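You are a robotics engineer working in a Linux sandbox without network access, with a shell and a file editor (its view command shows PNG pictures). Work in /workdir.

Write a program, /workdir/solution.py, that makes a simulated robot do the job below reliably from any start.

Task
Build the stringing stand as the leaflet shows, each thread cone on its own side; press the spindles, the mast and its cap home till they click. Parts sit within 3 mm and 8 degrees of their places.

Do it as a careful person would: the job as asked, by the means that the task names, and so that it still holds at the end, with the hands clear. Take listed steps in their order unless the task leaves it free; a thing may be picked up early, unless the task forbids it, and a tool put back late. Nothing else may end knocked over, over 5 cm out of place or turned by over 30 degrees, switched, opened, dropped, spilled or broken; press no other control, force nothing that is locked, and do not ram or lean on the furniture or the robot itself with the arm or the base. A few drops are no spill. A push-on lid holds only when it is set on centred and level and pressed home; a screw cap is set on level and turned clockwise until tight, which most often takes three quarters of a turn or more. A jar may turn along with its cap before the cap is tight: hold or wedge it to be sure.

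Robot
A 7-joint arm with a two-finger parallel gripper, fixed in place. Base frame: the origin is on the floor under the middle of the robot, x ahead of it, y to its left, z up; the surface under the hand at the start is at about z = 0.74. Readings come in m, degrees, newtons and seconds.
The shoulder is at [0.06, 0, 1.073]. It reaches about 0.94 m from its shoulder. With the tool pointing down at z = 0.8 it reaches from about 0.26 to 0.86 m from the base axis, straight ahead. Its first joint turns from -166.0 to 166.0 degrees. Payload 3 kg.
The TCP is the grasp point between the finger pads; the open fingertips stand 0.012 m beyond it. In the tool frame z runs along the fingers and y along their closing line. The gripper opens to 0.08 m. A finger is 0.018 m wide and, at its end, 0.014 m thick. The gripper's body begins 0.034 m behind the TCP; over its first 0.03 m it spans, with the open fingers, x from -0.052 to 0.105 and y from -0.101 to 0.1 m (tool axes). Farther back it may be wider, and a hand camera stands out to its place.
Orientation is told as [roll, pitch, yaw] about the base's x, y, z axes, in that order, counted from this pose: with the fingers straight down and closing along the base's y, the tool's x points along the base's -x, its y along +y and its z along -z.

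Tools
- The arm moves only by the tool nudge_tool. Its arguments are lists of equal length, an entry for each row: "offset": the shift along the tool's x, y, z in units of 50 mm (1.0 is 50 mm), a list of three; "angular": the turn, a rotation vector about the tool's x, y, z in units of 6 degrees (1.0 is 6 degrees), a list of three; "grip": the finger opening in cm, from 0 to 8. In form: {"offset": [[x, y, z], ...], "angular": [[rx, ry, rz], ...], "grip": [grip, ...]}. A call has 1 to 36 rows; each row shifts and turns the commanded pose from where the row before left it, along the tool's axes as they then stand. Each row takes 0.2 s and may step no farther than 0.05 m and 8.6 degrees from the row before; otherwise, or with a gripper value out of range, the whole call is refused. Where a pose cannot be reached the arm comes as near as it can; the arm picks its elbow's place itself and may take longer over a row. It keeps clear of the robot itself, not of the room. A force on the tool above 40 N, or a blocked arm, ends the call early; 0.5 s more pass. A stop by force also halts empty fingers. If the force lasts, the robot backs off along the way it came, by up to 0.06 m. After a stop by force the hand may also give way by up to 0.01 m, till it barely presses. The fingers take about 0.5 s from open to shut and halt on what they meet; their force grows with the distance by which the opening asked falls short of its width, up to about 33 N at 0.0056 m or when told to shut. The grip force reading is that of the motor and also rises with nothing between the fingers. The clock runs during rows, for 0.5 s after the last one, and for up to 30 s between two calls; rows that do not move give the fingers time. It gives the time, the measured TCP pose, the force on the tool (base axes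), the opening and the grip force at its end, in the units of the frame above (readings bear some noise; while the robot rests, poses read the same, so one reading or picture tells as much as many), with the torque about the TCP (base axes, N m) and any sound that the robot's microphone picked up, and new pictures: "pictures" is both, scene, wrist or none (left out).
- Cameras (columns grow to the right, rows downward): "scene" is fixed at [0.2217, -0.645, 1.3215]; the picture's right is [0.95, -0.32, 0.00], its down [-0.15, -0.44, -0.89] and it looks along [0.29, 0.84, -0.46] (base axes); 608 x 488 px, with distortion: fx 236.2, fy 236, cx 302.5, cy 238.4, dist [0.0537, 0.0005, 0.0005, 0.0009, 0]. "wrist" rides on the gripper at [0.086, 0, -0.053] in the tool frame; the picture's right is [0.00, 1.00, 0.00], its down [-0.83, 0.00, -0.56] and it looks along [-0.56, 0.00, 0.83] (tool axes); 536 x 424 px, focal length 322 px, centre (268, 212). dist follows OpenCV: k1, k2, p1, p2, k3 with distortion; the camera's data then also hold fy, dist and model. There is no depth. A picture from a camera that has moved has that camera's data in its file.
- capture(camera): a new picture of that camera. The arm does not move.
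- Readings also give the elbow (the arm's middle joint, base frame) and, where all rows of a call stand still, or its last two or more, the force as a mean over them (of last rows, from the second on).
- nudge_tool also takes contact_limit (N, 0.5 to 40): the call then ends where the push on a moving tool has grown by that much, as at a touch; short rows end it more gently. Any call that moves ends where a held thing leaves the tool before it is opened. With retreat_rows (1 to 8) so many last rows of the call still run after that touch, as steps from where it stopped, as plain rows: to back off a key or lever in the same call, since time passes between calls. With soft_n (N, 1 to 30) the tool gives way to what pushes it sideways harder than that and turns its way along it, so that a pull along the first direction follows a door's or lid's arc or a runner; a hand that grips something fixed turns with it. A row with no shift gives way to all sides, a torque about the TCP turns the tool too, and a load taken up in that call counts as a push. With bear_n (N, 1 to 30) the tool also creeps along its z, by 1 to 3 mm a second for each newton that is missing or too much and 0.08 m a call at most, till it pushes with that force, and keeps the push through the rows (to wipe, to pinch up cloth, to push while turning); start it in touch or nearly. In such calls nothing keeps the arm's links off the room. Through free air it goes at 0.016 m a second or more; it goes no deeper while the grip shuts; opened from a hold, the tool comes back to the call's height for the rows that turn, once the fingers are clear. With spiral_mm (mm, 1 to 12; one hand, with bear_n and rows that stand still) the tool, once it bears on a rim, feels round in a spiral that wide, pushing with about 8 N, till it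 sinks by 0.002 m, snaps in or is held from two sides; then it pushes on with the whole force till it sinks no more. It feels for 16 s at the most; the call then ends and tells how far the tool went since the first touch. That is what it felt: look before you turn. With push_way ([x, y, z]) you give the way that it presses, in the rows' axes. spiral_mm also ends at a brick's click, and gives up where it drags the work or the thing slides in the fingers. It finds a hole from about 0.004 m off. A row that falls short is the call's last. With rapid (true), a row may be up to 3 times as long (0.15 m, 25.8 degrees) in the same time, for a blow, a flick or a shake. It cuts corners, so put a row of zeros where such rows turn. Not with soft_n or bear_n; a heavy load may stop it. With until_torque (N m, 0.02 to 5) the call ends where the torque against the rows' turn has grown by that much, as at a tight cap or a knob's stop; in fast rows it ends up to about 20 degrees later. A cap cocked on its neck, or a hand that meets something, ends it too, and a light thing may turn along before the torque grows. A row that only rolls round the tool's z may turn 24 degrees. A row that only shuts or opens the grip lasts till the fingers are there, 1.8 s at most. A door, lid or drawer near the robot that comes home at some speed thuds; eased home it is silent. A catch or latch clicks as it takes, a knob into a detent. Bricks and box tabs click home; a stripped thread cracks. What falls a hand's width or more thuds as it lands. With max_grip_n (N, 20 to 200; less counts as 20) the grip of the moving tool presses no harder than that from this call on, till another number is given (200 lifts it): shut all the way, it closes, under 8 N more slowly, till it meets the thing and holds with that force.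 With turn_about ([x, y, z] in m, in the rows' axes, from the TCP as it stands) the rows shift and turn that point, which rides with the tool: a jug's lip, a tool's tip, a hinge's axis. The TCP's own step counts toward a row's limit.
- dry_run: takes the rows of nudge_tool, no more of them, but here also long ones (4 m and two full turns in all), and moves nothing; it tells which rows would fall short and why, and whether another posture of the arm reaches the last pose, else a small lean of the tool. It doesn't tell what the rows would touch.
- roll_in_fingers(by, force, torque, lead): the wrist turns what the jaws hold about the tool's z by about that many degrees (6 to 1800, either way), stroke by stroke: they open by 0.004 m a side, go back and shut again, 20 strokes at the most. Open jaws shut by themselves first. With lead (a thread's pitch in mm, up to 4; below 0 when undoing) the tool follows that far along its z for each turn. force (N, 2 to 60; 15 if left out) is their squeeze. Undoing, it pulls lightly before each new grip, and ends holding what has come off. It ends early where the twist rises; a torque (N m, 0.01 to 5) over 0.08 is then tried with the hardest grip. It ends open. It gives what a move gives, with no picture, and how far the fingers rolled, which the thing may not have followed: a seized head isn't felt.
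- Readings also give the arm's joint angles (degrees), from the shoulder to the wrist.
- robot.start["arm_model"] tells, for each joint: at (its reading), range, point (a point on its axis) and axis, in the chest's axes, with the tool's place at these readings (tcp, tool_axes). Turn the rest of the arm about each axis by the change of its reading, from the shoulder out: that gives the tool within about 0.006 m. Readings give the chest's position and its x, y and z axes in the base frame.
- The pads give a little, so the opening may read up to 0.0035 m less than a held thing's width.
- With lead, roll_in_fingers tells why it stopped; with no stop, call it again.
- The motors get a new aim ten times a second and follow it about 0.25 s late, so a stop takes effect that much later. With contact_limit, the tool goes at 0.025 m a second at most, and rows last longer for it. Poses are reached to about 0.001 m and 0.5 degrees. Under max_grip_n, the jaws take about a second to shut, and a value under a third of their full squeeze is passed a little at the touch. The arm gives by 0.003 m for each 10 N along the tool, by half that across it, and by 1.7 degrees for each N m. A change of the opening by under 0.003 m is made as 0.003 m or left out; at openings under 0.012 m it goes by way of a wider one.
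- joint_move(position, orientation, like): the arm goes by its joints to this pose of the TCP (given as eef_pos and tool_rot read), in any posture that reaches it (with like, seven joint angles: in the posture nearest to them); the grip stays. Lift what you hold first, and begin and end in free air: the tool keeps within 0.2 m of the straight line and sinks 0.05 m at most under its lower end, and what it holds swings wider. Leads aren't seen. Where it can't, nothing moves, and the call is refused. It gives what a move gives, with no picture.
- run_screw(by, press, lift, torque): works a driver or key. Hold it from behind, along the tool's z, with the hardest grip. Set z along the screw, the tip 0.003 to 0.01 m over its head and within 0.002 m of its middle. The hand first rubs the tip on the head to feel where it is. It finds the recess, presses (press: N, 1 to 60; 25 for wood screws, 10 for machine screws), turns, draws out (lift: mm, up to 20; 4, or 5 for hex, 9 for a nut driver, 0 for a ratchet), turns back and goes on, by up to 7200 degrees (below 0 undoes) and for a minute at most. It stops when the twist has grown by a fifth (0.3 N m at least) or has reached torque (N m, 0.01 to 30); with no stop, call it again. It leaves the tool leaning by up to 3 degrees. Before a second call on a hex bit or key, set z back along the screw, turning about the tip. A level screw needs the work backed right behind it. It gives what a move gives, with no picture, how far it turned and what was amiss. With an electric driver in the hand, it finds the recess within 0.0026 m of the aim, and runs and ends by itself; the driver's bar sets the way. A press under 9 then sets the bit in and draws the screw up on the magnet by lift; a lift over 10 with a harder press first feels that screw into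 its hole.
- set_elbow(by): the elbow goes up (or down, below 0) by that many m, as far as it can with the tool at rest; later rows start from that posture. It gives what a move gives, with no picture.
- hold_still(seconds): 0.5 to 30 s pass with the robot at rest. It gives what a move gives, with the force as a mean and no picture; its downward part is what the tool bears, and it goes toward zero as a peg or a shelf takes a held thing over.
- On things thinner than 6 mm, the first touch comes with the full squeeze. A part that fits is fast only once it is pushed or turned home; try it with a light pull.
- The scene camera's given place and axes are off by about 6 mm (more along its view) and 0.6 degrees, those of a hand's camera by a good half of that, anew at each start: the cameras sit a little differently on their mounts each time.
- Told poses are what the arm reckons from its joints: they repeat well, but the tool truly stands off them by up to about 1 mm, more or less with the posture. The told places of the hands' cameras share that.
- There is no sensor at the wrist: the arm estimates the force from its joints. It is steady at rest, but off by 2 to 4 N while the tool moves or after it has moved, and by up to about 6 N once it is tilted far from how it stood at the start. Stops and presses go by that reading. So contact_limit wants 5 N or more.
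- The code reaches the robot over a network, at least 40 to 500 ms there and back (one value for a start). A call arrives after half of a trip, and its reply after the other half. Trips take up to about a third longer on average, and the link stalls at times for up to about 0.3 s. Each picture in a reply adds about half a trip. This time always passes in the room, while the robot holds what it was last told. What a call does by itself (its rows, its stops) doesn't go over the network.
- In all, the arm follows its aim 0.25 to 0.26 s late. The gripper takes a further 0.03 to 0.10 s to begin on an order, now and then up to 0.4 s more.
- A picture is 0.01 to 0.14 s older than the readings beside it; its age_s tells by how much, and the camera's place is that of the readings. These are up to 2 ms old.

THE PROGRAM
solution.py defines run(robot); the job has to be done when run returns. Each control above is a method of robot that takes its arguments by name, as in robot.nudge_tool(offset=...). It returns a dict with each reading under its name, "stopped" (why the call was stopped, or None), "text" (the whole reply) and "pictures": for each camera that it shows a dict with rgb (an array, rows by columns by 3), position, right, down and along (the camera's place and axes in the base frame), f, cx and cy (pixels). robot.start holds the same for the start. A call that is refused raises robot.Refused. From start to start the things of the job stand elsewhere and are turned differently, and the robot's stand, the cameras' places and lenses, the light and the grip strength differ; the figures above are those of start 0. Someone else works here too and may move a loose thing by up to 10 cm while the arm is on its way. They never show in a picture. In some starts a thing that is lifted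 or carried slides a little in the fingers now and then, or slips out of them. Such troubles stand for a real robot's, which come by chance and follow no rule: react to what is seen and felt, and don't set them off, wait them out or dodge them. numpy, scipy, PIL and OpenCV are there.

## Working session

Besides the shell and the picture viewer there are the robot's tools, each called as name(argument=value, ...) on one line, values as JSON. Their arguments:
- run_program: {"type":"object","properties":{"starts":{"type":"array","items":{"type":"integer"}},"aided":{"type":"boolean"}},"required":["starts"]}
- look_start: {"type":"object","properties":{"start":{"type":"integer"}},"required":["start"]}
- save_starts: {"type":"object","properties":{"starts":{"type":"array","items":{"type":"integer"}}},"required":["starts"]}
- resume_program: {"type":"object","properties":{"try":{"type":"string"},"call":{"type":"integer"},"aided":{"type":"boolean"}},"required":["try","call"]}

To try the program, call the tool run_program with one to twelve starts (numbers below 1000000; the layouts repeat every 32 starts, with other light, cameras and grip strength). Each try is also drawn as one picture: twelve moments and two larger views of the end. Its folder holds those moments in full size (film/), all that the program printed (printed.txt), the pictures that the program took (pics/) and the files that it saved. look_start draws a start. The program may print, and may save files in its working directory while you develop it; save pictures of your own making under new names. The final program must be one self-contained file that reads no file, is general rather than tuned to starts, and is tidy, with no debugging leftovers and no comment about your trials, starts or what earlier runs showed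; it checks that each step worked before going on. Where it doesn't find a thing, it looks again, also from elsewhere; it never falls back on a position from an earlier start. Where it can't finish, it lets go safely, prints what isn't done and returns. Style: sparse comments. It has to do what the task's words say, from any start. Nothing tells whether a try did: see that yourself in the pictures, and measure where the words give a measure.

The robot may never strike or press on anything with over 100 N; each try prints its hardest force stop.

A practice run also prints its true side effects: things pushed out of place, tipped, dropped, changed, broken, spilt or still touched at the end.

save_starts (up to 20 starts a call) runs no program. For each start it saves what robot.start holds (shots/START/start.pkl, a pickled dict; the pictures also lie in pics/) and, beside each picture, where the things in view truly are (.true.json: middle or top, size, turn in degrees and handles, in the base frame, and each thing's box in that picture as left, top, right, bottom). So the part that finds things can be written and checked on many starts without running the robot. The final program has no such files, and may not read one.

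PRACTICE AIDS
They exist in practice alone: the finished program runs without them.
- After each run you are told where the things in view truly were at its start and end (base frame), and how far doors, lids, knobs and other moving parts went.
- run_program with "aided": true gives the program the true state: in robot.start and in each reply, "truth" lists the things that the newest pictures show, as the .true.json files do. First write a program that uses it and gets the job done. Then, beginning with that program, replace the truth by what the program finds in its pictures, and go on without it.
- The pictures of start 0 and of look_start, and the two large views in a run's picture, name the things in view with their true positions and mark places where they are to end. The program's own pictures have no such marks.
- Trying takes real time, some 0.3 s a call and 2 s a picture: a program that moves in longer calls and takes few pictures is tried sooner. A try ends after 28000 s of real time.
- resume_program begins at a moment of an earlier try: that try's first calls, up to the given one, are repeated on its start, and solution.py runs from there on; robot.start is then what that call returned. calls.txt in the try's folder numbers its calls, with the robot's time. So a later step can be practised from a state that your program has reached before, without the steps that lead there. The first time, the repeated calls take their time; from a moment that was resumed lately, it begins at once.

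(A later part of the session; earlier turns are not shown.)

```bash
cd /workdir && cat src/70_job.py
```

```text
# ---------------------------------------------------------------- the job

CRUISE = 0.135
ATTEMPTS = 8
BY_FEEL = {"step": 0.005, "contact_limit": 8}
# Offsets along and across the camera's line of sight at which a part is tried in turn.
PECKS = 0.0012 * np.array([(0, 0), (0, 0), (1, 0), (-1, 0), (0, 1), (0, -1), (2, 0), (-2, 0),
                           (1, 1), (-1, -1), (1, -1), (-1, 1), (3, 0), (-3, 0)])


def overlook(r, degrees, z=1.15, pitch=15, yaw=0):
    return np.array([*polar(r, degrees, z), degrees + yaw, pitch])


def lookouts(point):
    """Poses from which the camera sees a spot, from three sides."""
    r = np.clip(radius(point), 0.48, 0.68)
    return [overlook(r - 0.06, bearing(point), 1.13)] + [overlook(r, bearing(point), 1.1, 15, yaw) for yaw in (80, -60)]


def close_ups(point, obstacles):
    """Poses as close over a spot as the things leave room for, from up to three sides."""
    poses = []
    for yaw in (0, 80, -60, 160):
        stack = np.array([overlook(min(radius(point), 0.76), bearing(point), point[2] + up, 15, yaw)
                          for up in (0.13, 0.19, 0.25)])
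        poses += list(stack[strain(stack, 0.04, 0.08, obstacles) < 6][:1])
    return poses[:3]


def sweep(middle):
    """Poses from which the camera sees the table; the first three cover most of it."""
    further = ((0.42, 0, 25), (0.42, 30, 25), (0.42, -25, 25), (0.66, -20, 10), (0.66, 20, 10), (0.5, 45, 15))
    return ([overlook(0.48, middle + by) for by in (-27, 27, 0)]
            + [overlook(r, middle + by, 1.12, pitch) for r, by, pitch in further])


class Job:
    def __init__(self, robot):
        self.arm = Arm(robot)
        self.bench = Bench(self.arm)
        self.mounted = {}
        self.faults = {step.name: "not begun" for step in STEPS}
        self.taken_from = None

    @property
    def held(self):
        return next(iter(self.bench.on(self.arm)), None)

    @property
    def base(self):
        return self.bench.of("base")[0]

    # ---- moving and looking

    def travel(self, goal):
        """Goes briskly through free air, and by feel where it is tight or the hand comes down on something."""
        arm, part = self.arm, self.held
        balls, obstacles = hand_balls(max(arm.opening, arm.grip)), self.bench.others(part)
        if part:
            balls = np.vstack([balls, thing_balls(part.shape, part.place)])
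        route = [arm.pose, *plan_route(arm.pose, goal, balls, obstacles, CRUISE)]
        low = goal[2] < 1.04 and apart(route[-2], goal) < 0.04
        if low:
            route.insert(-1, goal + (route[-2] - goal) * 0.05 / max(np.linalg.norm(route[-2][:3] - goal[:3]), 0.05))
        legs = [(margins([a, b], balls, obstacles)[1] < 0.008 or low and b is goal, b) for a, b in zip(route, route[1:])]
        for by_feel, group in groupby(legs, key=lambda leg: leg[0]):
            if not arm.move(*[pose for _, pose in group], **(BY_FEEL if by_feel else {})):
                raise Trouble("the arm was stopped on its way")

    def views_from(self, poses):
        """Yields a picture from each of the poses that the arm can get to."""
        for pose in poses:
            try:
                self.travel(pose)
            except Slipped:
                raise
            except Trouble:
                continue
            yield self.bench.look()

    def survey(self):
        """Finds the base, gauges the camera on it, and finds the other things."""
        bench, here = self.bench, bearing(self.arm.position)
        scouting = [overlook(0.5, here)] + [overlook(0.5, here, pitch=5, yaw=yaw) for yaw in (65, -65)]
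        scouting += [overlook(r, here + by) for r, by in ((0.44, 0), (0.46, 25), (0.46, -25), (0.64, 0))]
        for glimpse in self.views_from(2 * scouting):
            bench.things, bench.table = [], table_colour([glimpse])
            base = bench.locate([glimpse], "base", [])
            if base is None:
                continue
            poses = sweep(bearing(base[:3, 3]))
            views = list(self.views_from(poses[:3]))
            bench.table = table_colour([glimpse, *views])
            base = bench.locate(views, "base", [])
            if base is None:
                continue
            r = np.clip(radius(base[:3, 3]), 0.5, 0.66)
            close = self.views_from(overlook(r + out, bearing(base[:3, 3]), 1.05, pitch, yaw)
                                    for out, pitch, yaw in ((-0.02, 20, 0), (0, 20, 85), (0.04, 12, 165)))
            if not bench.calibrate([views[-1], *close], base):
                continue
            for view in views:
                view.remount(bench.mount)
            bench.take_stock(views)
            further = self.views_from(poses[3:] + poses[:3])
            while bench.missing() and (view := next(further, None)):
                bench.take_stock([view])
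            if bench.missing():
                raise Trouble("not in sight: " + ", ".join(bench.missing()))
            return bench.fence()
        raise Trouble("the base is not in sight")

    def glance(self, view, but):
        """Brings the places of the other loose things up to date."""
        for thing in self.bench.on(None):
            if thing is not but and not thing.fell and self.bench.check(view, thing) is False:
                self.bench.find_again(view, thing, nearby=True)

    def review(self, thing):
        """Looks at a loose thing and its neighbours; if it is gone, looks round about and then all over the table."""
        bench = self.bench
        if self.arm.twisted and not self.held:
            self.travel(overlook(0.5, bench.ahead))
            self.arm.untwist()
        # A part that keeps eluding the hand may have been knocked over.
        upset = thing.fell or thing.tries > 1 and thing.kind in RESTS
        poses = [] if upset else lookouts(thing.middle) + sweep(bench.ahead)
        for count, view in enumerate(self.views_from(poses)):
            self.glance(view, thing)
            there = bench.check(view, thing)
            if bench.find_again(view, thing, nearby=there or count == 0) or there:
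                return
        if thing.kind not in RESTS or not self.retrace(thing):
            raise Lost(f"the {thing.kind} is not to be seen")

    def retrace(self, part):
        """Finds a part that may lie any way up and on other things: first where it was last, then all over the table."""
        bench, last = self.bench, part.pose
        spots = polar(*lattice((0.45, 0.72), bench.ahead + np.array([-33, -11, 11, 33]), TABLE).T)
        guesses = [last] + [self.base.pose @ step.place for step in STEPS if step.kind == part.kind]
        part.fell, self.arm.grip = True, 0.08
        for spot in [part.middle, *sorted(spots, key=lambda spot: apart(spot, part.middle))]:
            far = list(self.views_from(lookouts(spot)))
            for view in far[:1]:
                self.glance(view, part)
            if far and bench.find_fallen(far, part, bench.sightings(far, part, spot, 0.18) + guesses):
                near = list(self.views_from(close_ups(part.middle, bench.others())))
                if bench.tell_ends(near, far, part):
                    if part.kind == "arm":
                        bench.tell_faces(near, part, last)
                    return True
                part.place = last
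        return False

    # ---- taking and putting down

    def take_hold(self, part, grasp):
        arm, bench, before = self.arm, self.bench, part.pose
        part.missed, part.tries = part.fell, part.tries + 1
        rise, opening = rise_over(part.shape, before, grasp), held_by(tool_at(grasp), part.kind, before)[1]
        gap = margins([raised(grasp, rise), grasp], hand_balls(opening), bench.others(part))[1]
        arm.grip = min(opening + np.clip(2 * gap - SPARE, 0, 0.01), 0.08)
        self.travel(raised(grasp, rise))
        support, T = bench.fit_near(bench.look(), part)
        if support < (0.18 if part.fell else 0.25):
            raise Trouble("it is not where it was")
        grasp = carried(grasp, T @ inverse(before))
        arm.move(raised(grasp, rise - 0.012), raised(grasp, 0.002), step=0.005, contact_limit=6)
        if arm.position[2] > grasp[2] + 0.005:
            raise Trouble("the fingers met something")
        arm.shift(grasp[:3] - arm.position)
        # A thin part that lies flat is taken as low as the fingertips get.
        if part.kind not in WANTED and tilt_of(T) > 45 and not arm.shift(-UP * 0.005, rows=5, contact_limit=5):
            arm.shift(UP * 0.001)
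        arm.set_grip(0)
        if abs(arm.opening - GRIPS[part.kind].width) > 0.003:
            raise Trouble("the grip missed")
        self.taken_from = T
        part.gripped = part.place = held_by(arm.tool, part.kind, T)[0]
        part.carrier, part.fell, part.missed, part.tries = arm, False, False, 0
        arm.least_opening = arm.opening - 0.004

    def pick(self, part, grasp):
        """Takes a part and lifts it clear, also off a spindle that it has fallen onto."""
        self.take_hold(part, grasp)
        tops = [apply(host.pose, host.shape.high)[2]
                for host in self.bench.on(self.base) if apart(host.middle, part.middle) < 0.01]
        lift = max([0, *(top - part.pose[2, 3] for top in tops)]) + 0.03
        self.arm.shift(UP * lift, rows=round(lift / 0.0075))

    def release(self, part, place, carrier, back=0.0):
        arm = self.arm
        arm.least_opening = 0.0
        arm.set_grip(GRIPS[part.kind].width + SPARE)
        part.place, part.carrier = place, carrier
        aside = arm.pose - [*arm.tool[:3, 2] * back, 0, 0]
        arm.move(aside, raised(aside, rise_over(part.shape, part.pose, aside)), step=0.01)

    def put_down(self, part, planned=None):
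        """Sets a held part on the table. Unless it is sure to stand as planned, it counts as fallen."""
        def measure():
            # How the long mast lay tells its lean in the fingers better than a picture does.
            if planned is None or part.kind != "mast":
                bench.fit_held(bench.look(), part)

        arm, bench, others = self.arm, self.bench, self.bench.others(part)
        measure()
        for T in chain([] if planned is None else [planned], layings(part, others, self.base, bench.ahead)):
            cost, pose = best_placing(part.kind, part.place, T, 2 * HOVER, others)
            if cost < np.inf:
                self.travel(raised(pose, HOVER))
                measure()
                pose = placing(part.place, T, pose[3])
                arm.move(raised(pose, 0.012), raised(pose, -0.004), step=0.002, contact_limit=5)
                if arm.position[2] > pose[2] + 0.01:
                    raise Awry("it met something over the table")
                self.release(part, T, None, back=0.02)
                part.fell = bool(T is not planned or tilt_of(T) > 0 or part.kind not in WANTED)
                return
        raise Trouble("no room to put it down")

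    def drag(self, part):
        """Draws a part out of a corner, or over from its edge, with the fingertips on it. False if they can't get there."""
        arm, plan = self.arm, drag_plan(part, self.bench.others(part))
        if plan:
            arm.grip, part.fell, part.missed = 0.0, True, False
            self.travel(raised(plan[0], HOVER))
            arm.move(raised(plan[0], -0.015), step=0.003, contact_limit=5)
            arm.shift(plan[1], rows=10, bear_n=5)
            arm.shift(UP * HOVER, rows=4)
        return bool(plan)

    def relay(self, part):
        """Moves or turns a part so that the hand gets at it well. False if the hand can't take it as things stand."""
        others = self.bench.others(part)
        options = list(grasp_options(part, others, anywhere=True))
        for T in layings(part, others, self.base, self.bench.ahead) if options else ():
            cost, grasp = best_transfer(part, options, T, 2 * HOVER, others)
            if cost < np.inf:
                self.pick(part, grasp)
                self.put_down(part, T)
                return True
        return False

    def unblock(self, part):
        """Moves away a loose part that keeps the hand from this one. False if that wouldn't help."""
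        def within_reach(*gone):
            return any(grasp_options(part, self.bench.others(part, *gone), anywhere=True))

        loose = [other for other in self.bench.on(None) if other.kind in RESTS and other is not part]
        if within_reach() or not within_reach(*loose):
            return False
        loose.sort(key=lambda other: (not within_reach(other), apart(other.middle, part.middle)))
        return any(self.relay(other) for other in loose)

    def slide_base(self, lasting):
        """The base is too heavy for the fingers, so it stays on the table."""
        base = self.base
        self.review(base)
        slide = base_slide(base, self.bench.others(base), lasting)
        if slide is None:
            return False
        self.take_hold(base, slide[0])
        try:
            # A slight upward pull keeps the hand from pressing the base onto the table.
            self.arm.move(raised(self.arm.pose, 0.003), raised(slide[1], 0.003), step=0.004, contact_limit=28)
        finally:
            self.release(base, standing(*base.pose[:2, 3], yaw_of(base.pose)), None)
        self.review(base)
        return True

    def make_room(self, step):
        """Moves early what has fallen in the growing stand's way, or what the stand would put out of reach."""
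        bench, base = self.bench, self.base
        lasting = models(bench.of("leaflet") + bench.of("block")) + bench.walls
        for _ in range(3):
            if bench.on(base) or cup_reaches(base.pose, lasting) or not self.slide_base(lasting):
                break
        for index, later in enumerate(STEPS):
            for part in bench.on(None) if later.name in self.faults and later.kind != step.kind else ():
                stand = lasting + stand_at(base.pose, STEPS[:index])
                if part.kind == later.kind and (part.fell or not any(grasp_options(part, stand))):
                    self.review(part)
                    if not any(grasp_options(part, stand)) or room_around(part.shape, part.pose, stand) < 0.005:
                        self.relay(part)

    def choose(self, step):
        """The part for a step and the grasp that gets it there, or None for the grasp."""
        target = frame(UP * step.drop) @ self.base.pose @ step.place
        plans = []
        for part in self.bench.of(step.kind):
            if part.carrier is not self.base:
                others = self.bench.others(part)
                options = grasp_options(part, others) if tilt_of(part.pose) < 25 else ()
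                cost, grasp = best_transfer(part, options, target, step.entry - step.drop + HOVER, others)
                plans.append((cost, part, grasp))
        return min(plans, key=lambda plan: (not plan[1].fell, plan[0]))[1:]

    def fetch(self, step):
        self.make_room(step)
        for _ in range(7):
            part = self.choose(step)[0]
            self.review(part.carrier or part)
            part, grasp = self.choose(step)
            covered = room_around(part.shape, frame(UP * 0.04) @ part.pose, models(self.bench.of("leaflet"))) < 0
            if (part.missed or covered) and self.drag(part):
                continue
            if grasp is not None:
                self.pick(part, grasp)
                return part
            if not (self.relay(part) or self.unblock(part) or self.drag(part)):
                break
        raise Trouble("the hand can't get at it")

    # ---- mounting

    def sight(self, part, step):
        """Measures the part in the fingers and its place on the base in one picture. Gives that place."""
        bench, base = self.bench, self.base
        view = bench.look()
        bench.fit_held(view, part)
        T = bench.fit_base(view)
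        if T is None:
            raise Trouble("the base is not where it was")
        base.place = standing(*T[:2, 3], yaw_of(T))
        target = base.pose @ step.place
        for host in bench.on(base):
            if host.kind in ("spindle", "mast") and apart(host.place[:3, 3], step.place[:3, 3]) < 0.01:
                support, found = refine(view, host.kind, T @ host.place, bench.others(host), slack=0.001)
                if support > 0.3:
                    target[:2, 3] = found[:2, 3]
        return target

    def steer(self, part, spot, pace=1.0, **options):
        """Shifts the held part's foot to a spot, by that many metres a row at most."""
        way = spot - part.pose[:3, 3]
        return self.arm.shift(way, rows=int(np.linalg.norm(way) / pace) + 1, **options)

    def line_up(self, part, step):
        """Brings the held part upright just over its place."""
        arm, rise = self.arm, step.entry - step.drop + HOVER
        target = self.base.pose @ step.place
        for _ in range(2):
            cost, pose = best_placing(part.kind, part.place, frame(UP * step.drop) @ target, rise, self.bench.others(part))
            if cost == np.inf:
                raise Awry("it can't be brought there as it is held")
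            self.travel(raised(pose, rise))
            target = self.sight(part, step)
            if abs(placing(part.place, target, 0)[4] - pose[4]) < 4:
                break
        yaw = pose[3] + (wrap(aligned_yaw(part.place, target) - pose[3], PERIOD[part.kind]) if part.kind in PERIOD else 0)
        arm.move(raised(placing(part.place, target, yaw), step.entry + 0.01), step=0.005, contact_limit=6)
        self.steer(part, target[:3, 3] + UP * (step.entry + 0.005))

    def insert(self, part, step):
        last = step.drop + 0.0015 * step.clicks
        for peck in PECKS:
            spot = self.sight(part, step)[:3, 3] + turn("z", self.arm.pose[3])[:, :2] @ peck
            height = part.pose[2, 3] - spot[2]
            for _ in range(3):
                if apart(part.pose[:3, 3], spot) > 0.0004:
                    height = max(height - 0.001, step.entry + 0.002)
                    self.steer(part, spot + UP * height)
            halfway = max(step.entry - 0.006, last)
            if self.steer(part, spot + UP * halfway, 0.0015, contact_limit=5):
                self.steer(part, spot + UP * last, 0.003, contact_limit=6)
            height = part.pose[2, 3] - spot[2]
            if height < last + min((step.entry - last) / 2, 0.006):
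                return
            self.arm.shift(UP * max(step.entry + 0.005 - height, 0.005), rows=3)
        raise Awry("it doesn't go in")

    def press(self):
        """Presses the held part down till it clicks, with a fresh grip if it slides in the fingers."""
        arm, top = self.arm, self.arm.position[2]
        for _ in range(3):
            while "snap" not in arm.sounds and arm.force[2] < 33 and arm.position[2] > top - 0.008:
                if not arm.shift(-UP * 0.002, rows=2):
                    break
            arm.shift(UP * 0.0004 * max(arm.force[2], 0))
            if "snap" in arm.sounds:
                return True
            arm.set_grip(arm.opening + 0.006)
            arm.move(np.array([*arm.position[:2], top, *arm.pose[3:]]))
            arm.set_grip(0)
        return False

    def shows(self, view, part):
        """Whether a picture shows a mounted part at its place; None if it can't tell."""
        others = self.bench.others(part)
        if len(outline(view, part.shape, part.pose, others)[0]) < 25:
            return None
        support, T = refine(view, part.kind, part.pose, others, slack=0.002)
        return bool(support > 0.2 and apart(T[:3, 3], part.pose[:3, 3]) < 0.005)

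    def mount(self, step):
        bench = self.bench
        if self.held:
            self.review(self.base)
        part = self.held or self.fetch(step)
        self.line_up(part, step)
        self.arm.sounds = ""
        self.insert(part, step)
        clicked = not step.clicks or self.press()
        self.release(part, step.place, self.base)
        if not any(self.shows(view, part) for view in chain([bench.look()], self.views_from(lookouts(part.middle)))):
            part.place, part.carrier, part.fell = standing(*part.pose[:2, 3]), None, True
            raise Trouble("it is not at its place")
        self.mounted[step.name] = part
        self.faults.pop(step.name)
        if not clicked:
            self.faults[step.name] = "no click was heard"

    def recover(self, trouble, step):
        """Gets the hand clear after a trouble; a part that is still held well may stay in it."""
        arm, part = self.arm, self.held
        last = part and part.pose
        if not part and arm.grip == 0:
            arm.set_grip(arm.opening + 0.015)
        arm.move(raised(arm.pose, np.clip(TABLE + 0.3 - arm.pose[2], 0.002, 0.05)), step=0.01)
        if part and arm.opening < 0.004:
            near = apart(self.taken_from[:3, 3], last[:3, 3]) < 0.02
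            part.place = self.taken_from if near else standing(*apply(last, part.shape.middle)[:2], yaw_of(last))
            part.carrier, part.fell = None, True
        elif part:
            arm.least_opening = arm.opening - 0.004
            if isinstance(trouble, Awry if part.kind == "mast" else (Slipped, Awry)) or part.kind != step.kind:
                self.put_down(part)
            else:
                self.bench.fit_held(self.bench.look(), part)

    def carry_out(self, step):
        trouble = None
        for _ in range(ATTEMPTS):
            try:
                if trouble:
                    self.recover(trouble, step)
                return self.mount(step)
            except Trouble as new:
                trouble = new
                self.faults[step.name] = str(trouble)
                if isinstance(trouble, Lost):
                    break
        raise trouble

    def inspect(self):
        """Looks the stand over from several sides till each part that the cones don't cover has been seen."""
        unseen = {name: part for name, part in self.mounted.items() if part.kind not in ("spindle", "seat")}
        r, degrees = np.clip(radius(self.base.middle), 0.52, 0.68), bearing(self.base.middle)
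        for view in self.views_from(lookouts(self.base.middle) + [overlook(r, degrees, 1.1, 0, yaw) for yaw in (0, 160)]):
            self.bench.check(view, self.base)
            unseen = {name: part for name, part in unseen.items() if not self.shows(view, part)}
            if not unseen:
                break
        self.faults.update({name: "not seen at its place in the end" for name in unseen})

    def stand_back(self):
        """Puts down whatever is still held and takes the hand up."""
        arm = self.arm
        arm.least_opening = 0.0
        if self.held:
            try:
                self.put_down(self.held)
            except Trouble:
                arm.move(raised(arm.pose, TABLE + 0.015 - arm.pose[2]), step=0.005, contact_limit=6)
                arm.set_grip(arm.opening + 0.015)
        if arm.pose[2] < 1.05:
            arm.move(raised(arm.pose, 1.05 - arm.pose[2]), step=0.02, contact_limit=10)


def run(robot):
    job = Job(robot)
    try:
        job.survey()
        for step in STEPS:
            job.carry_out(step)
        job.inspect()
    except (Trouble, robot.Refused) as trouble:
        print("Stopped:", trouble)
        job.stand_back()
    for name, fault in job.faults.items():
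        print(f"Not done: {name} ({fault})")
    if not job.faults:
        print("The stand is built.")
```

```bash
cd /workdir && cat src/00_head.py src/10_shapes.py src/40_arm.py
```

```text
"""Builds the stringing stand: spindles, seats, cones, mast, guide arm, cap and bead cup."""
from collections import namedtuple
from contextlib import suppress
from functools import cached_property
from itertools import chain, groupby, product

import cv2
import numpy as np
from scipy.spatial import ConvexHull
from scipy.spatial.transform import Rotation

TABLE = 0.74
SHOULDER = np.array([0.06, 0.0, 1.073])
UP = np.array([0.0, 0.0, 1.0])


class Trouble(Exception):
    """A step went wrong and has to be taken up again."""


class Slipped(Trouble):
    """The fingers have lost their hold."""


class Awry(Trouble):
    """A part has to be put down and taken anew."""


class Lost(Trouble):
    """A thing is nowhere to be seen."""


# ---------------------------------------------------------------- geometry

def frame(p=(0, 0, 0), R=None):
    T = np.eye(4)
    T[:3, 3] = p
    if R is not None:
        T[:3, :3] = R
    return T


def turn(axis, degrees):
    return Rotation.from_rotvec(np.radians(degrees) * np.eye(3)["xyz".index(axis)]).as_matrix()


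def about(point, rotvec):
    """A turn about a point, by a rotation vector in degrees."""
    return frame(point, Rotation.from_rotvec(rotvec, degrees=True).as_matrix()) @ frame(-point)


def standing(x, y, yaw=0.0, z=TABLE):
    return frame((x, y, z), turn("z", yaw))


def apply(T, points):
    return np.asarray(points) @ T[:3, :3].T + T[:3, 3]


def inverse(T):
    return frame(-T[:3, :3].T @ T[:3, 3], T[:3, :3].T)


def yaw_of(T):
    return azimuth(T[:3, 0])


def tilt_of(T):
    return np.degrees(np.arccos(np.clip(T[2, 2], -1, 1)))


def wrap(degrees, period=360.0):
    return (degrees + period / 2) % period - period / 2


def bearing(p):
    return azimuth(p[..., :2] - SHOULDER[:2])


def radius(p):
    return np.hypot(p[..., 0] - SHOULDER[0], p[..., 1])


def unit(v):
    return v / (np.linalg.norm(v, axis=-1, keepdims=True) + 1e-12)


def heading(degrees, slope=0.0):
    return polar(np.cos(slope), degrees, np.sin(slope)) - SHOULDER * [1, 1, 0]


def azimuth(v):
    return np.degrees(np.arctan2(v[..., 1], v[..., 0]))


def polar(r, degrees, z):
    a = np.radians(degrees)
    return np.stack(np.broadcast_arrays(SHOULDER[0] + r * np.cos(a), r * np.sin(a), z), -1)


def apart(a, b):
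    return float(np.hypot(a[0] - b[0], a[1] - b[1]))


def circle(r, z, x=0.0, y=0.0, n=32):
    a = np.arange(n) * 2 * np.pi / n
    return np.stack([x + r * np.cos(a), y + r * np.sin(a), np.full(n, z)], 1)


def rectangle(x0, x1, y0, y1, z):
    return np.array([[x0, y0, z], [x1, y0, z], [x1, y1, z], [x0, y1, z]], float)


def lattice(xs, ys, zs):
    return np.stack(np.meshgrid(xs, ys, zs, indexing="ij"), -1).reshape(-1, 3).astype(float)


class Solid:
    """A convex piece of a thing."""

    def __init__(self, points):
        self.points = points
        self.planes = np.unique(ConvexHull(points).equations.round(7), axis=0)
        self.middle = (points.min(0) + points.max(0)) / 2
        self.half = points.max(0) - self.middle

    def distance(self, points):
        """About how far the points are from this wedge, box or turned piece."""
        if len(self.points) < 8:
            return (points @ self.planes[:, :3].T + self.planes[:, 3]).max(1)
        d = np.abs(points - self.middle)
        if len(self.points) > 8:
            d[:, 0], d[:, 1] = np.hypot(d[:, 0], d[:, 1]), -1
        d -= self.half
        return np.linalg.norm(np.maximum(d, 0), axis=1) + np.minimum(d.max(1), 0)

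    def hides(self, eye, points):
        """Which lines of sight from eye to the points pass through this piece."""
        normals, offsets = self.planes[:, :3], self.planes[:, 3] + 0.0003
        start = normals @ eye + offsets
        rate = (points - eye) @ normals.T
        cross = -start / np.where(np.abs(rate) < 1e-12, 1e-12, rate)
        enter = np.where(rate <= -1e-12, cross, 0).max(1)
        leave = np.where(rate > -1e-12, cross, 1).min(1)
        return enter < leave


def box(x0, x1, y0, y1, z0, z1):
    return Solid(np.vstack([rectangle(x0, x1, y0, y1, z0), rectangle(x0, x1, y0, y1, z1)]))


def post(half, z0, z1):
    return box(-half, half, -half, half, z0, z1)


def lathe(*profile):
    return Solid(np.vstack([circle(r, z) for r, z in profile]))


class Shape:
    """Convex pieces, closed lines that show on its faces (at z = 0 from below), and points that show its colour."""

    def __init__(self, solids, marks=(), core=None):
        self.solids, self.marks, self.core = solids, marks, core
        self.points = np.vstack([s.points for s in solids] or marks)
        self.low, self.high = self.points.min(0), self.points.max(0)
        self.middle = (self.low + self.high) / 2
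        self.size = np.linalg.norm(self.points - self.middle, axis=1).max()


# ---------------------------------------------------------------- the things, each with its foot at the origin

DECK, SOCKET_X, SOCKET_Y, RING_Y = 0.026, 0.07, 0.02, -0.035


def on_leaflet(points):
    """From across and up the leaning page to the leaflet's frame."""
    return points @ turn("x", 63.5).T


SHAPES = {
    "leaflet": Shape([Solid(np.array([[x, y, z] for x in (-0.21, 0.21)
                                      for y, z in ((0.001, 0.002), (0.132, 0.265), (0.193, 0.002))]))],
                     [on_leaflet(rectangle(0.041, 0.162, 0.0155, 0.084, 0.0005))],
                     on_leaflet(lattice([-0.19, -0.16, -0.04, -0.015, 0.015, 0.03, 0.175, 0.195], [0.02, 0.07], 0))),
    "base": Shape([box(-0.115, 0.115, -0.065, 0.065, 0.001, 0.0068), box(-0.115, 0.115, 0, 0.065, 0.001, DECK),
                   box(-0.115, -0.0363, -0.0198, 0.001, 0.001, DECK), box(0.0363, 0.115, -0.0198, 0.001, 0.001, DECK),
                   Solid(np.vstack([circle(0.0272, z, 0, RING_Y) for z in (0.0068, 0.0153)]))],
                  [np.array([[side * x, y, DECK] for side in (-1, 1)
                             for x, y in [(0.115, 0.065), (0.115, -0.0198), (0.0363, -0.0198), (0.0363, 0)][::side]]),
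                   rectangle(-0.0053, 0.0053, SOCKET_Y - 0.0053, SOCKET_Y + 0.0053, DECK)]
                  + [circle(0.0048, DECK, side * SOCKET_X, SOCKET_Y, 16) for side in (-1, 1)]
                  + [circle(r, 0.0153, 0, RING_Y) for r in (0.0272, 0.0236)],
                  lattice([-0.1, -0.045, 0.045, 0.1], [-0.05, 0, 0.05], 0.005)),
    "block": Shape([box(-0.085, 0.085, -0.035, 0.035, 0, 0.028)], [rectangle(-0.085, 0.085, -0.035, 0.035, 0.028)],
                   lattice([-0.072, -0.028, 0.028, 0.072], [-0.022, 0, 0.022], 0.024)),
    "spindle": Shape([lathe((0.003, 0), (0.0044, 0.002), (0.0044, 0.0153)),
                      lathe((0.0066, 0.0153), (0.0066, 0.093), (0.003, 0.1013))], [circle(0.003, 0.1013, n=12)],
                     lattice(0, 0, np.linspace(0.025, 0.09, 6))),
    "mast": Shape([post(0.0046, 0, 0.017), post(0.0073, 0.017, 0.1778), post(0.005, 0.1778, 0.1878),
                   lathe((0.0036, 0.1878), (0.0036, 0.197), (0.0027, 0.199))],
                  [rectangle(-0.0073, 0.0073, -0.0073, 0.0073, 0.1778), rectangle(-0.005, 0.005, -0.005, 0.005, 0.1878)],
                  lattice(0, 0, np.linspace(0.025, 0.17, 8))),
    "seat": Shape([lathe((0.0279, 0), (0.0281, 0.01)), lathe((0.0177, 0.01), (0.0097, 0.0216))],
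                  [circle(0.0281, 0.01), circle(0.0072, 0.0216, n=16), circle(0.0072, 0, n=16)], circle(0.02, 0.008, n=10)),
    "arm": Shape([box(-0.085, 0.085, -0.011, 0.011, 0, 0.012)],
                 [rectangle(-0.0054, 0.0054, -0.0054, 0.0054, z) for z in (0.012, 0)]
                 + [circle(r, z, side * SOCKET_X, n=16) for side in (-1, 1)
                    for r, z in ((0.0063, 0.0123), (0.0029, 0.0123), (0.0042, 0), (0.0029, 0))],
                 lattice([-0.055, -0.035, -0.015, 0.015, 0.035, 0.055], [-0.003, 0.003], 0.01)),
    "cap": Shape([lathe((0.012, 0), (0.012, 0.0155), (0.0092, 0.0186))],
                 [circle(0.0092, 0.0186), circle(0.0037, 0, n=12)],
                 lattice([-0.004, 0.004], [-0.004, 0.004], [0.006, 0.013])),
    "cup": Shape([lathe((0.022, 0), (0.022, 0.0108)), lathe((0.0209, 0.006), (0.0259, 0.0157), (0.0261, 0.0261))],
                 [circle(0.0261, 0.0261), circle(0.0246, 0.0272), circle(0.0229, 0.0261), circle(0.022, 0)],
                 circle(0.017, 0.016, n=10)),
}
WALL = Shape([box(0, 1.1, -0.05, 0.05, 0, 1)], core=np.zeros((1, 3)))
SHAPES["lime"] = SHAPES["violet"] = Shape(
    [lathe((0.0296, 0), (0.0313, 0.0043), (0.023, 0.0146)), lathe((0.0228, 0.0126), (0.0232, 0.0981), (0.0148, 0.11)),
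     lathe((0.0148, 0.108), (0.0131, 0.1172))], [circle(0.0131, 0.1172)],
    np.vstack([circle(0.0195, z, n=6) for z in (0.04, 0.07, 0.095)]))

# Log colour against the table's (red less green, blue less green, brightness) and how far it may stray.
CHANNELS, WHITE = np.array([[1, -1, 0], [0, -1, 1], [1 / 3] * 3]), np.log(260)
PAINT = {
    "leaflet": ((-0.09, 0.2, 0.15), (0.1, 0.1, 0.6)),
    "base": ((-0.52, 0.3, -0.45), (0.2, 0.2, 0.7)),
    "lime": ((-0.62, -1.4, -1.0), (0.3, 0.5, 0.9)),
    "violet": ((0.5, 1.35, -0.9), (0.3, 0.45, 0.9)),
    "arm": ((0.68, 0.62, -0.05), (0.28, 0.25, 0.7)),
    "block": ((0.17, -0.17, -0.2), (0.09, 0.14, 0.6)),
    "seat": ((-0.13, 0.27, -1.1), (0.13, 0.14, 0.65)),
    "cap": ((-0.13, 0.26, -1.1), (0.13, 0.14, 0.65)),
    "cup": ((-0.08, 0.16, 0.15), (0.09, 0.1, 0.5)),
    "spindle": ((-0.06, 0.13, 0.05), (0.12, 0.14, 0.6)),
    "mast": ((-0.08, 0.2, -0.1), (0.2, 0.3, 1.0)),
}
PERIOD = {"leaflet": 360, "base": 360, "block": 180, "arm": 180, "mast": 90}

# The tilts at which a part can come to rest.
TILTS = {"spindle": (0, 90), "mast": (0, 90), "lime": (0, 95), "violet": (0, 95), "seat": (0, 90, 180), "arm": (0, 90),
         "cap": (0, 90, 180), "cup": (0, 76, 180)}


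def resting(kind, tilt, axis="y"):
    """A part's pose on a level top, tilted that far, with its middle over the origin."""
    shape, R = SHAPES[kind], turn(axis, tilt)
    return frame(-(R @ shape.middle) * [1, 1, 0] - UP * (shape.points @ R[2]).min(), R)


RESTS = {kind: [resting(kind, tilt) for tilt in tilts] for kind, tilts in TILTS.items()}
RESTS["arm"].append(resting("arm", 90, "x"))


def finger(side):
    """A finger's pieces, in the tool's axes from the face of its pad."""
    pad = [(0, 0.0094), (0.014, 0.0094), (0, -0.0061), (0.0078, -0.0061), (0.0135, -0.0061)]
    stem = [(0.0082, -0.0061), (0.0145, -0.0061), (0.017, -0.024), (0.026, -0.024), (0.017, -0.04), (0.028, -0.04)]
    return Shape([Solid(np.array([[x, side * y, z] for x in (-0.0076, front) for y, z in piece]))
                  for front, piece in ((0.0088, pad), (0.0096, stem))])


def pad_borders(side):
    """The lines that bound a finger's black pad, in the tool's axes turned over."""
    lines = [[(8.8, 1.5, 9.4), (8.8, 8.4, 9.4)], [(8.9, 9.35, 7.8), (9.1, 9.35, -4.8)],
             [(7.9, 7.95, -6.2), (-5.9, 7.95, -6.2)], [(-7.65, 7, -6.25), (-7.65, 1.9, -6.25)]]
    return Shape([], list(np.array(lines) * [-0.001, 0.001 * side, -0.001]))


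FINGERS = {side: finger(side) for side in (-1, 1)}
PAD_BORDERS = {side: pad_borders(side) for side in (-1, 1)}


# ---------------------------------------------------------------- reach and clearance

HAND_DOWN = np.diag([-1.0, 1.0, -1.0])
CAMERA = np.array([0.086, 0.0, -0.053])


def orientation(yaw, pitch, roll=0.0):
    """The tool's axes. With pitch above zero the hand leans away from its camera."""
    angles = np.stack(np.broadcast_arrays(roll, pitch, yaw), -1)
    matrices = Rotation.from_euler("xyz", angles.reshape(-1, 3), degrees=True).as_matrix()
    return matrices.reshape(angles.shape[:-1] + (3, 3)) @ HAND_DOWN


def posture(poses):
    """For poses (x, y, z, yaw, pitch): how easily the arm reaches them (out of reach below 0, at ease
    from 1), and balls (x, y, z, radius) that cover its wrist and forearm."""
    upper, fore = 0.3266, 0.3928
    p, R = poses[:, :3], orientation(poses[:, 3], poses[:, 4])
    z = R[:, :, 2]
    corner = p - 0.207 * z
    left = heading(bearing(p) + 90)
    ahead = np.cross(z, left)
    in_plane = np.abs((z * left).sum(1)) < 0.02
    out = unit(ahead)
    for _ in range(8):
        wrist = corner - 0.088 * out
        span = np.linalg.norm(wrist - SHOULDER, axis=1)
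        bend = np.arccos(np.clip((span ** 2 + fore ** 2 - upper ** 2) / (2 * span * fore), -1, 1))
        slope = np.arctan2(wrist[:, 2] - SHOULDER[2], radius(wrist)) - bend - np.radians(12.1)
        # The elbow yields a little, so the wrist swings as if the forearm were flatter.
        flatter = heading(bearing(wrist), slope + np.radians(8))
        out = unit(np.where(in_plane[:, None], ahead, flatter - (flatter * z).sum(1, keepdims=True) * z))
    forearm, side = heading(bearing(wrist), slope), np.cross(out, z)
    flex = np.degrees(np.arctan2((flatter * out).sum(1), (flatter * z).sum(1)))
    swing = np.degrees(np.arccos(np.clip((out * unit(ahead)).sum(1), -1, 1)))
    nominal = poses[:, 3] - bearing(p)
    twist = nominal + wrap(np.degrees(np.arctan2(-(R[:, :, 0] * side).sum(1), -(R[:, :, 0] * out).sum(1))) - nominal)
    ease = np.min([(0.7165 - span) / 0.03, (span - 0.21) / 0.07, (flex + 16) / 50, (90 - swing) / 40,
                   (twist + 110) / 25, (202 - twist) / 20], 0)
    centres = np.stack([corner, wrist, wrist + 0.06 * side, wrist - 0.06 * side,
                        wrist - 0.1 * forearm, wrist - 0.2 * forearm], 1)
    radii = np.broadcast_to([0.052, 0.055, 0.055, 0.055, 0.06, 0.06], centres.shape[:2])
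    return ease, np.concatenate([centres, radii[..., None]], 2)


def hand_balls(opening):
    balls = [(x, y, -0.044, 0.010) for x in (-0.011, 0.011) for y in np.linspace(-0.093, 0.093, 15)]
    balls += [(0, y, -0.066, 0.027) for y in np.linspace(-0.077, 0.077, 9)]
    balls += [(0, y, -0.096, 0.032) for y in np.linspace(-0.072, 0.072, 7)]
    balls += [(0, 0, z, 0.046) for z in (-0.115, -0.14, -0.17)] + [(0, -0.06, -0.13, 0.032)]
    balls += [(-0.042, y, z, 0.012) for y in (-0.014, 0, 0.014) for z in (-0.052, -0.068, -0.084)]
    balls += [(0.089, y, -0.06, 0.02) for y in (-0.008, 0.008)] + [(0.04, 0, -0.09, 0.013), (0.06, 0, -0.078, 0.013)]
    for side in (-1, 1):
        y = opening / 2
        balls += [(x, side * (y + 0.0075), z, 0.0065) for x in (-0.003, 0.003) for z in (0.0055, -0.004)]
        balls += [(0, side * (y + 0.014), z, 0.012) for z in (-0.015, -0.028)]
    return np.array(balls, float)


def thing_balls(shape, T):
    """Balls that cover a thing at pose T."""
    balls = []
    for solid in shape.solids:
        size = max(solid.half.min(), min(np.median(solid.half), 0.012))
        spans = np.maximum(solid.half - size, 0)
        counts = np.ceil(1.5 * spans / size - 0.2).astype(int) + 1
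        centres = solid.middle + lattice(*map(np.linspace, -spans, spans, counts))
        balls += [[*centre, 1.15 * size] for centre in apply(T, centres)]
    return np.array(balls)


def room_around(shape, T, obstacles):
    """The least distance from a thing at pose T to the obstacles."""
    def one_way(a, A, b, B):
        points = apply(inverse(B) @ A, np.vstack([a.points, a.core]))
        return min(solid.distance(points).min() for solid in b.solids)

    return min(min(one_way(shape, T, *other), one_way(*other, shape, T)) for other in obstacles)


def clearance(poses, balls, obstacles, links=None):
    """For each pose, the gap from the balls (tool frame) to each obstacle, and each ball's height."""
    centres = np.einsum("nij,bj->nbi", orientation(poses[:, 3], poses[:, 4]), balls[:, :3]) + poses[:, None, :3]
    radii = np.broadcast_to(balls[:, 3], centres.shape[:2])
    heights = centres[..., 2] - radii - TABLE
    if links is not None:
        centres, radii = np.concatenate([centres, links[..., :3]], 1), np.concatenate([radii, links[..., 3]], 1)
    gaps = np.full((len(poses), len(obstacles) + 1), 0.06)
    for i, (shape, T) in enumerate(obstacles):
        near = ((centres - apply(T, shape.middle)) ** 2).sum(-1) < (radii + shape.size + 0.06) ** 2
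        if near.any():
            local = apply(inverse(T), centres[near])
            gap = np.full(radii.shape, 0.06)
            gap[near] = np.min([s.distance(local) for s in shape.solids], 0) - radii[near]
            gaps[:, i] = gap.min(1)
    return gaps, heights


def between(a, b, step):
    """Poses from a (left out) to b, on an arc round the robot."""
    turn_step = min(350 * step, 7)
    count = int(np.ceil(max(np.linalg.norm(b[:3] - a[:3]) / step * 1.1, np.abs(b[3:] - a[3:]).sum() / turn_step, 1)))
    s = np.arange(1, count + 1)[:, None] / count
    poses = a + s * (b - a)
    s = s[:, 0]
    poses[:, :3] = polar(radius(a) + s * (radius(b) - radius(a)), bearing(a) + s * (bearing(b) - bearing(a)), poses[:, 2])
    return poses


def raised(pose, by):
    return pose + np.array([0, 0, by, 0, 0])


def carried(pose, change):
    """A pose after a shift and a turn about the vertical."""
    return np.array([*apply(change, pose[:3]), pose[3] + yaw_of(change), pose[4]])


def strain(poses, rise, opening, obstacles):
    """What it costs to come straight down to each pose from that far above it; inf where it can't be done."""
    balls = hand_balls(opening)
    levels = np.linspace(0, rise, int(rise / 0.02) + 2)
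    stack = np.vstack([raised(poses, level) for level in levels])
    ease, links = posture(stack)
    gaps, heights = clearance(stack, balls, obstacles, links)
    gaps[:, -1] = heights[:, balls[:, 2] < -0.03].min(1)
    ease, gaps = ease.reshape(len(levels), -1).min(0), gaps.reshape(len(levels), len(poses), -1).min(0)
    cost = 6 * np.exp(-ease.clip(0) / 0.3) + 12 * np.exp(-gaps.clip(0) / 0.006).sum(1)
    return np.where((ease > 0) & (gaps.min(1) > 0.0015), cost, np.inf)


def margins(points, balls, obstacles):
    """The least ease and the least gap on the way through these poses."""
    poses = np.vstack([between(a, b, 0.015) for a, b in zip(points, points[1:])])
    ease, links = posture(poses)
    return ease.min(), clearance(poses, balls, obstacles, links)[0].min()


def plan_route(start, goal, balls, obstacles, least_height):
    """Waypoints up, across and down; the way across is drawn in or out where the reach asks for it."""
    def at(pose, r, z):
        return np.array([*polar(r, bearing(pose), z), *pose[3:]])

    def wanted(*poses):
        ease, gap = np.min([margins([pose, pose], balls, obstacles) for pose in poses], 0)
        return min(ease - 0.05, 0.5), min(gap - 0.001, 0.025)

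    def fault(points, ease_wanted, gap_wanted):
        ease, gap = margins(points, balls, obstacles)
        return 2 * max(ease_wanted - ease, 0) + max(gap_wanted - gap, 0) / max(gap_wanted, 0.003)

    def exits(pose, z):
        """Ways from a pose to that height, with their faults: straight up, aslant, or first the way the hand leans."""
        own, z, aims = radius(pose), max(z, pose[2]), wanted(pose)
        aside = pose + np.array([*unit(-orientation(*pose[3:])[:2, 2]) * 0.03, 0.02, 0, 0])
        ways = []
        for r in [own] + [r for r in (0.8, 0.72, 0.64, 0.56, 0.48) if abs(r - own) > 0.03]:
            tries = [[at(pose, own, level), at(pose, r, z)] for level in (z, (z + pose[2]) / 2, pose[2])]
            tries.append([aside, at(aside, r + radius(aside) - own, z)])
            ways.append(min(((fault([pose, *way], *aims) + 0.015 * i, abs(r - own), way) for i, way in enumerate(tries)),
                            key=lambda way: way[0]))
        return ways

    ends = np.array([start, goal])
    lowest = max(ends[:, 2].min(), (ends[:, 2] + least_height - clearance(ends, balls, [])[1].min(1)).max())
    ease, gap = wanted(start, goal)
    best = (0.8, None)
    for z in lowest + np.arange(0, 0.3, 0.04):
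        downs = exits(goal, z)
        pairs = [(up[0] + down[0], up[1] + down[1], up[2], down[2]) for up in exits(start, z) for down in downs]
        for wrong, _, up, down in sorted(pairs, key=lambda pair: 2.5 * pair[0] + pair[1]):
            if wrong < best[0]:
                wrong += fault([up[1], down[1]], ease, np.clip(gap + 0.01, 0.015, 0.025))
            if wrong < best[0]:
                best = (wrong, [*up, *down[::-1], goal])
            if wrong < 0.1:
                return best[1]
    if best[1] is None:
        raise Trouble("no clear way for the arm")
    return best[1]


# ---------------------------------------------------------------- the arm

class Arm:
    def __init__(self, robot):
        self.robot = robot
        self.state = robot.start
        self.grip = 0.08
        self.least_opening = 0.0
        self.sounds = ""

    @property
    def position(self):
        return np.array(self.state["eef_pos"], float)

    @property
    def tool(self):
        roll, pitch, yaw = self.state["tool_rot"]
        return frame(self.position, orientation(yaw, pitch, roll))

    frame = tool

    @property
    def pose(self):
        _, pitch, yaw = self.state["tool_rot"]
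        joints = self.state["joint angles"]
        rough = bearing(self.position) - joints[6] - joints[4] * np.cos(np.radians(joints[5]))
        return np.array([*self.position, rough + wrap(yaw - rough), pitch])

    @property
    def opening(self):
        return self.state["gripper_width"]

    @property
    def force(self):
        return np.array(self.state["ft_force"], float)

    @property
    def twisted(self):
        return abs(self.state["joint angles"][2]) > 60

    def take(self, reply):
        self.state = reply
        self.sounds += " ".join(line for line in reply["text"].splitlines() if line.startswith("heard"))
        if self.opening < self.least_opening:
            self.least_opening = 0.0
            raise Slipped("it slipped in the fingers")
        return reply["stopped"] is None and "out of reach" not in reply["text"]

    def follow(self, poses, **options):
        """Runs through the poses, from where the tool is measured to be. False if it stopped early."""
        for first in range(0, len(poses), 36):
            chunk = poses[first:first + 36]
            places = np.vstack([self.position, chunk[:, :3]])
            axes = np.concatenate([self.tool[None, :3, :3], orientation(chunk[:, 3], chunk[:, 4])])
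            shifts = np.einsum("nji,nj->ni", axes[:-1], np.diff(places, axis=0))
            turns = Rotation.from_matrix(axes[:-1].transpose(0, 2, 1) @ axes[1:]).as_rotvec(degrees=True)
            shifts *= np.minimum(1, 0.0495 / (np.linalg.norm(shifts, axis=1, keepdims=True) + 1e-12))
            turns *= np.minimum(1, 8.5 / (np.linalg.norm(turns, axis=1, keepdims=True) + 1e-12))
            if not self.take(self.robot.nudge_tool(offset=(shifts / 0.05).tolist(), angular=(turns / 6).tolist(),
                                                   grip=[self.grip * 100] * len(chunk), **options)):
                return False
        return True

    def move(self, *waypoints, step=0.04, **options):
        points = [self.pose, *waypoints]
        legs = [between(a, b, step) for a, b in zip(points, points[1:]) if np.abs(a - b).max() > 1e-6]
        return self.follow(np.vstack(legs), **options) if legs else True

    def shift(self, by, rows=1, **options):
        """Shifts the commanded pose, whatever load the tool is under."""
        rows = max(rows, int(np.linalg.norm(by) / 0.04) + 1)
        row = (self.tool[:3, :3].T @ by / rows / 0.05).tolist()
        return self.take(self.robot.nudge_tool(offset=[row] * rows, angular=[[0.0] * 3] * rows,
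                                               grip=[self.grip * 100] * rows, **options))

    def untwist(self):
        """Brings the shoulder's joints back to their plain posture; the tool ends where it is."""
        joints, ahead = self.state["joint angles"], float(bearing(self.position))
        with suppress(self.robot.Refused):
            self.take(self.robot.joint_move(position=self.state["eef_pos"], orientation=self.state["tool_rot"],
                                            like=[ahead, 0, 0, joints[3], 0, joints[5], ahead - float(self.pose[3])]))

        self.grip = float(np.clip(opening, 0, 0.08))
        self.shift(np.zeros(3), rows=2)
```

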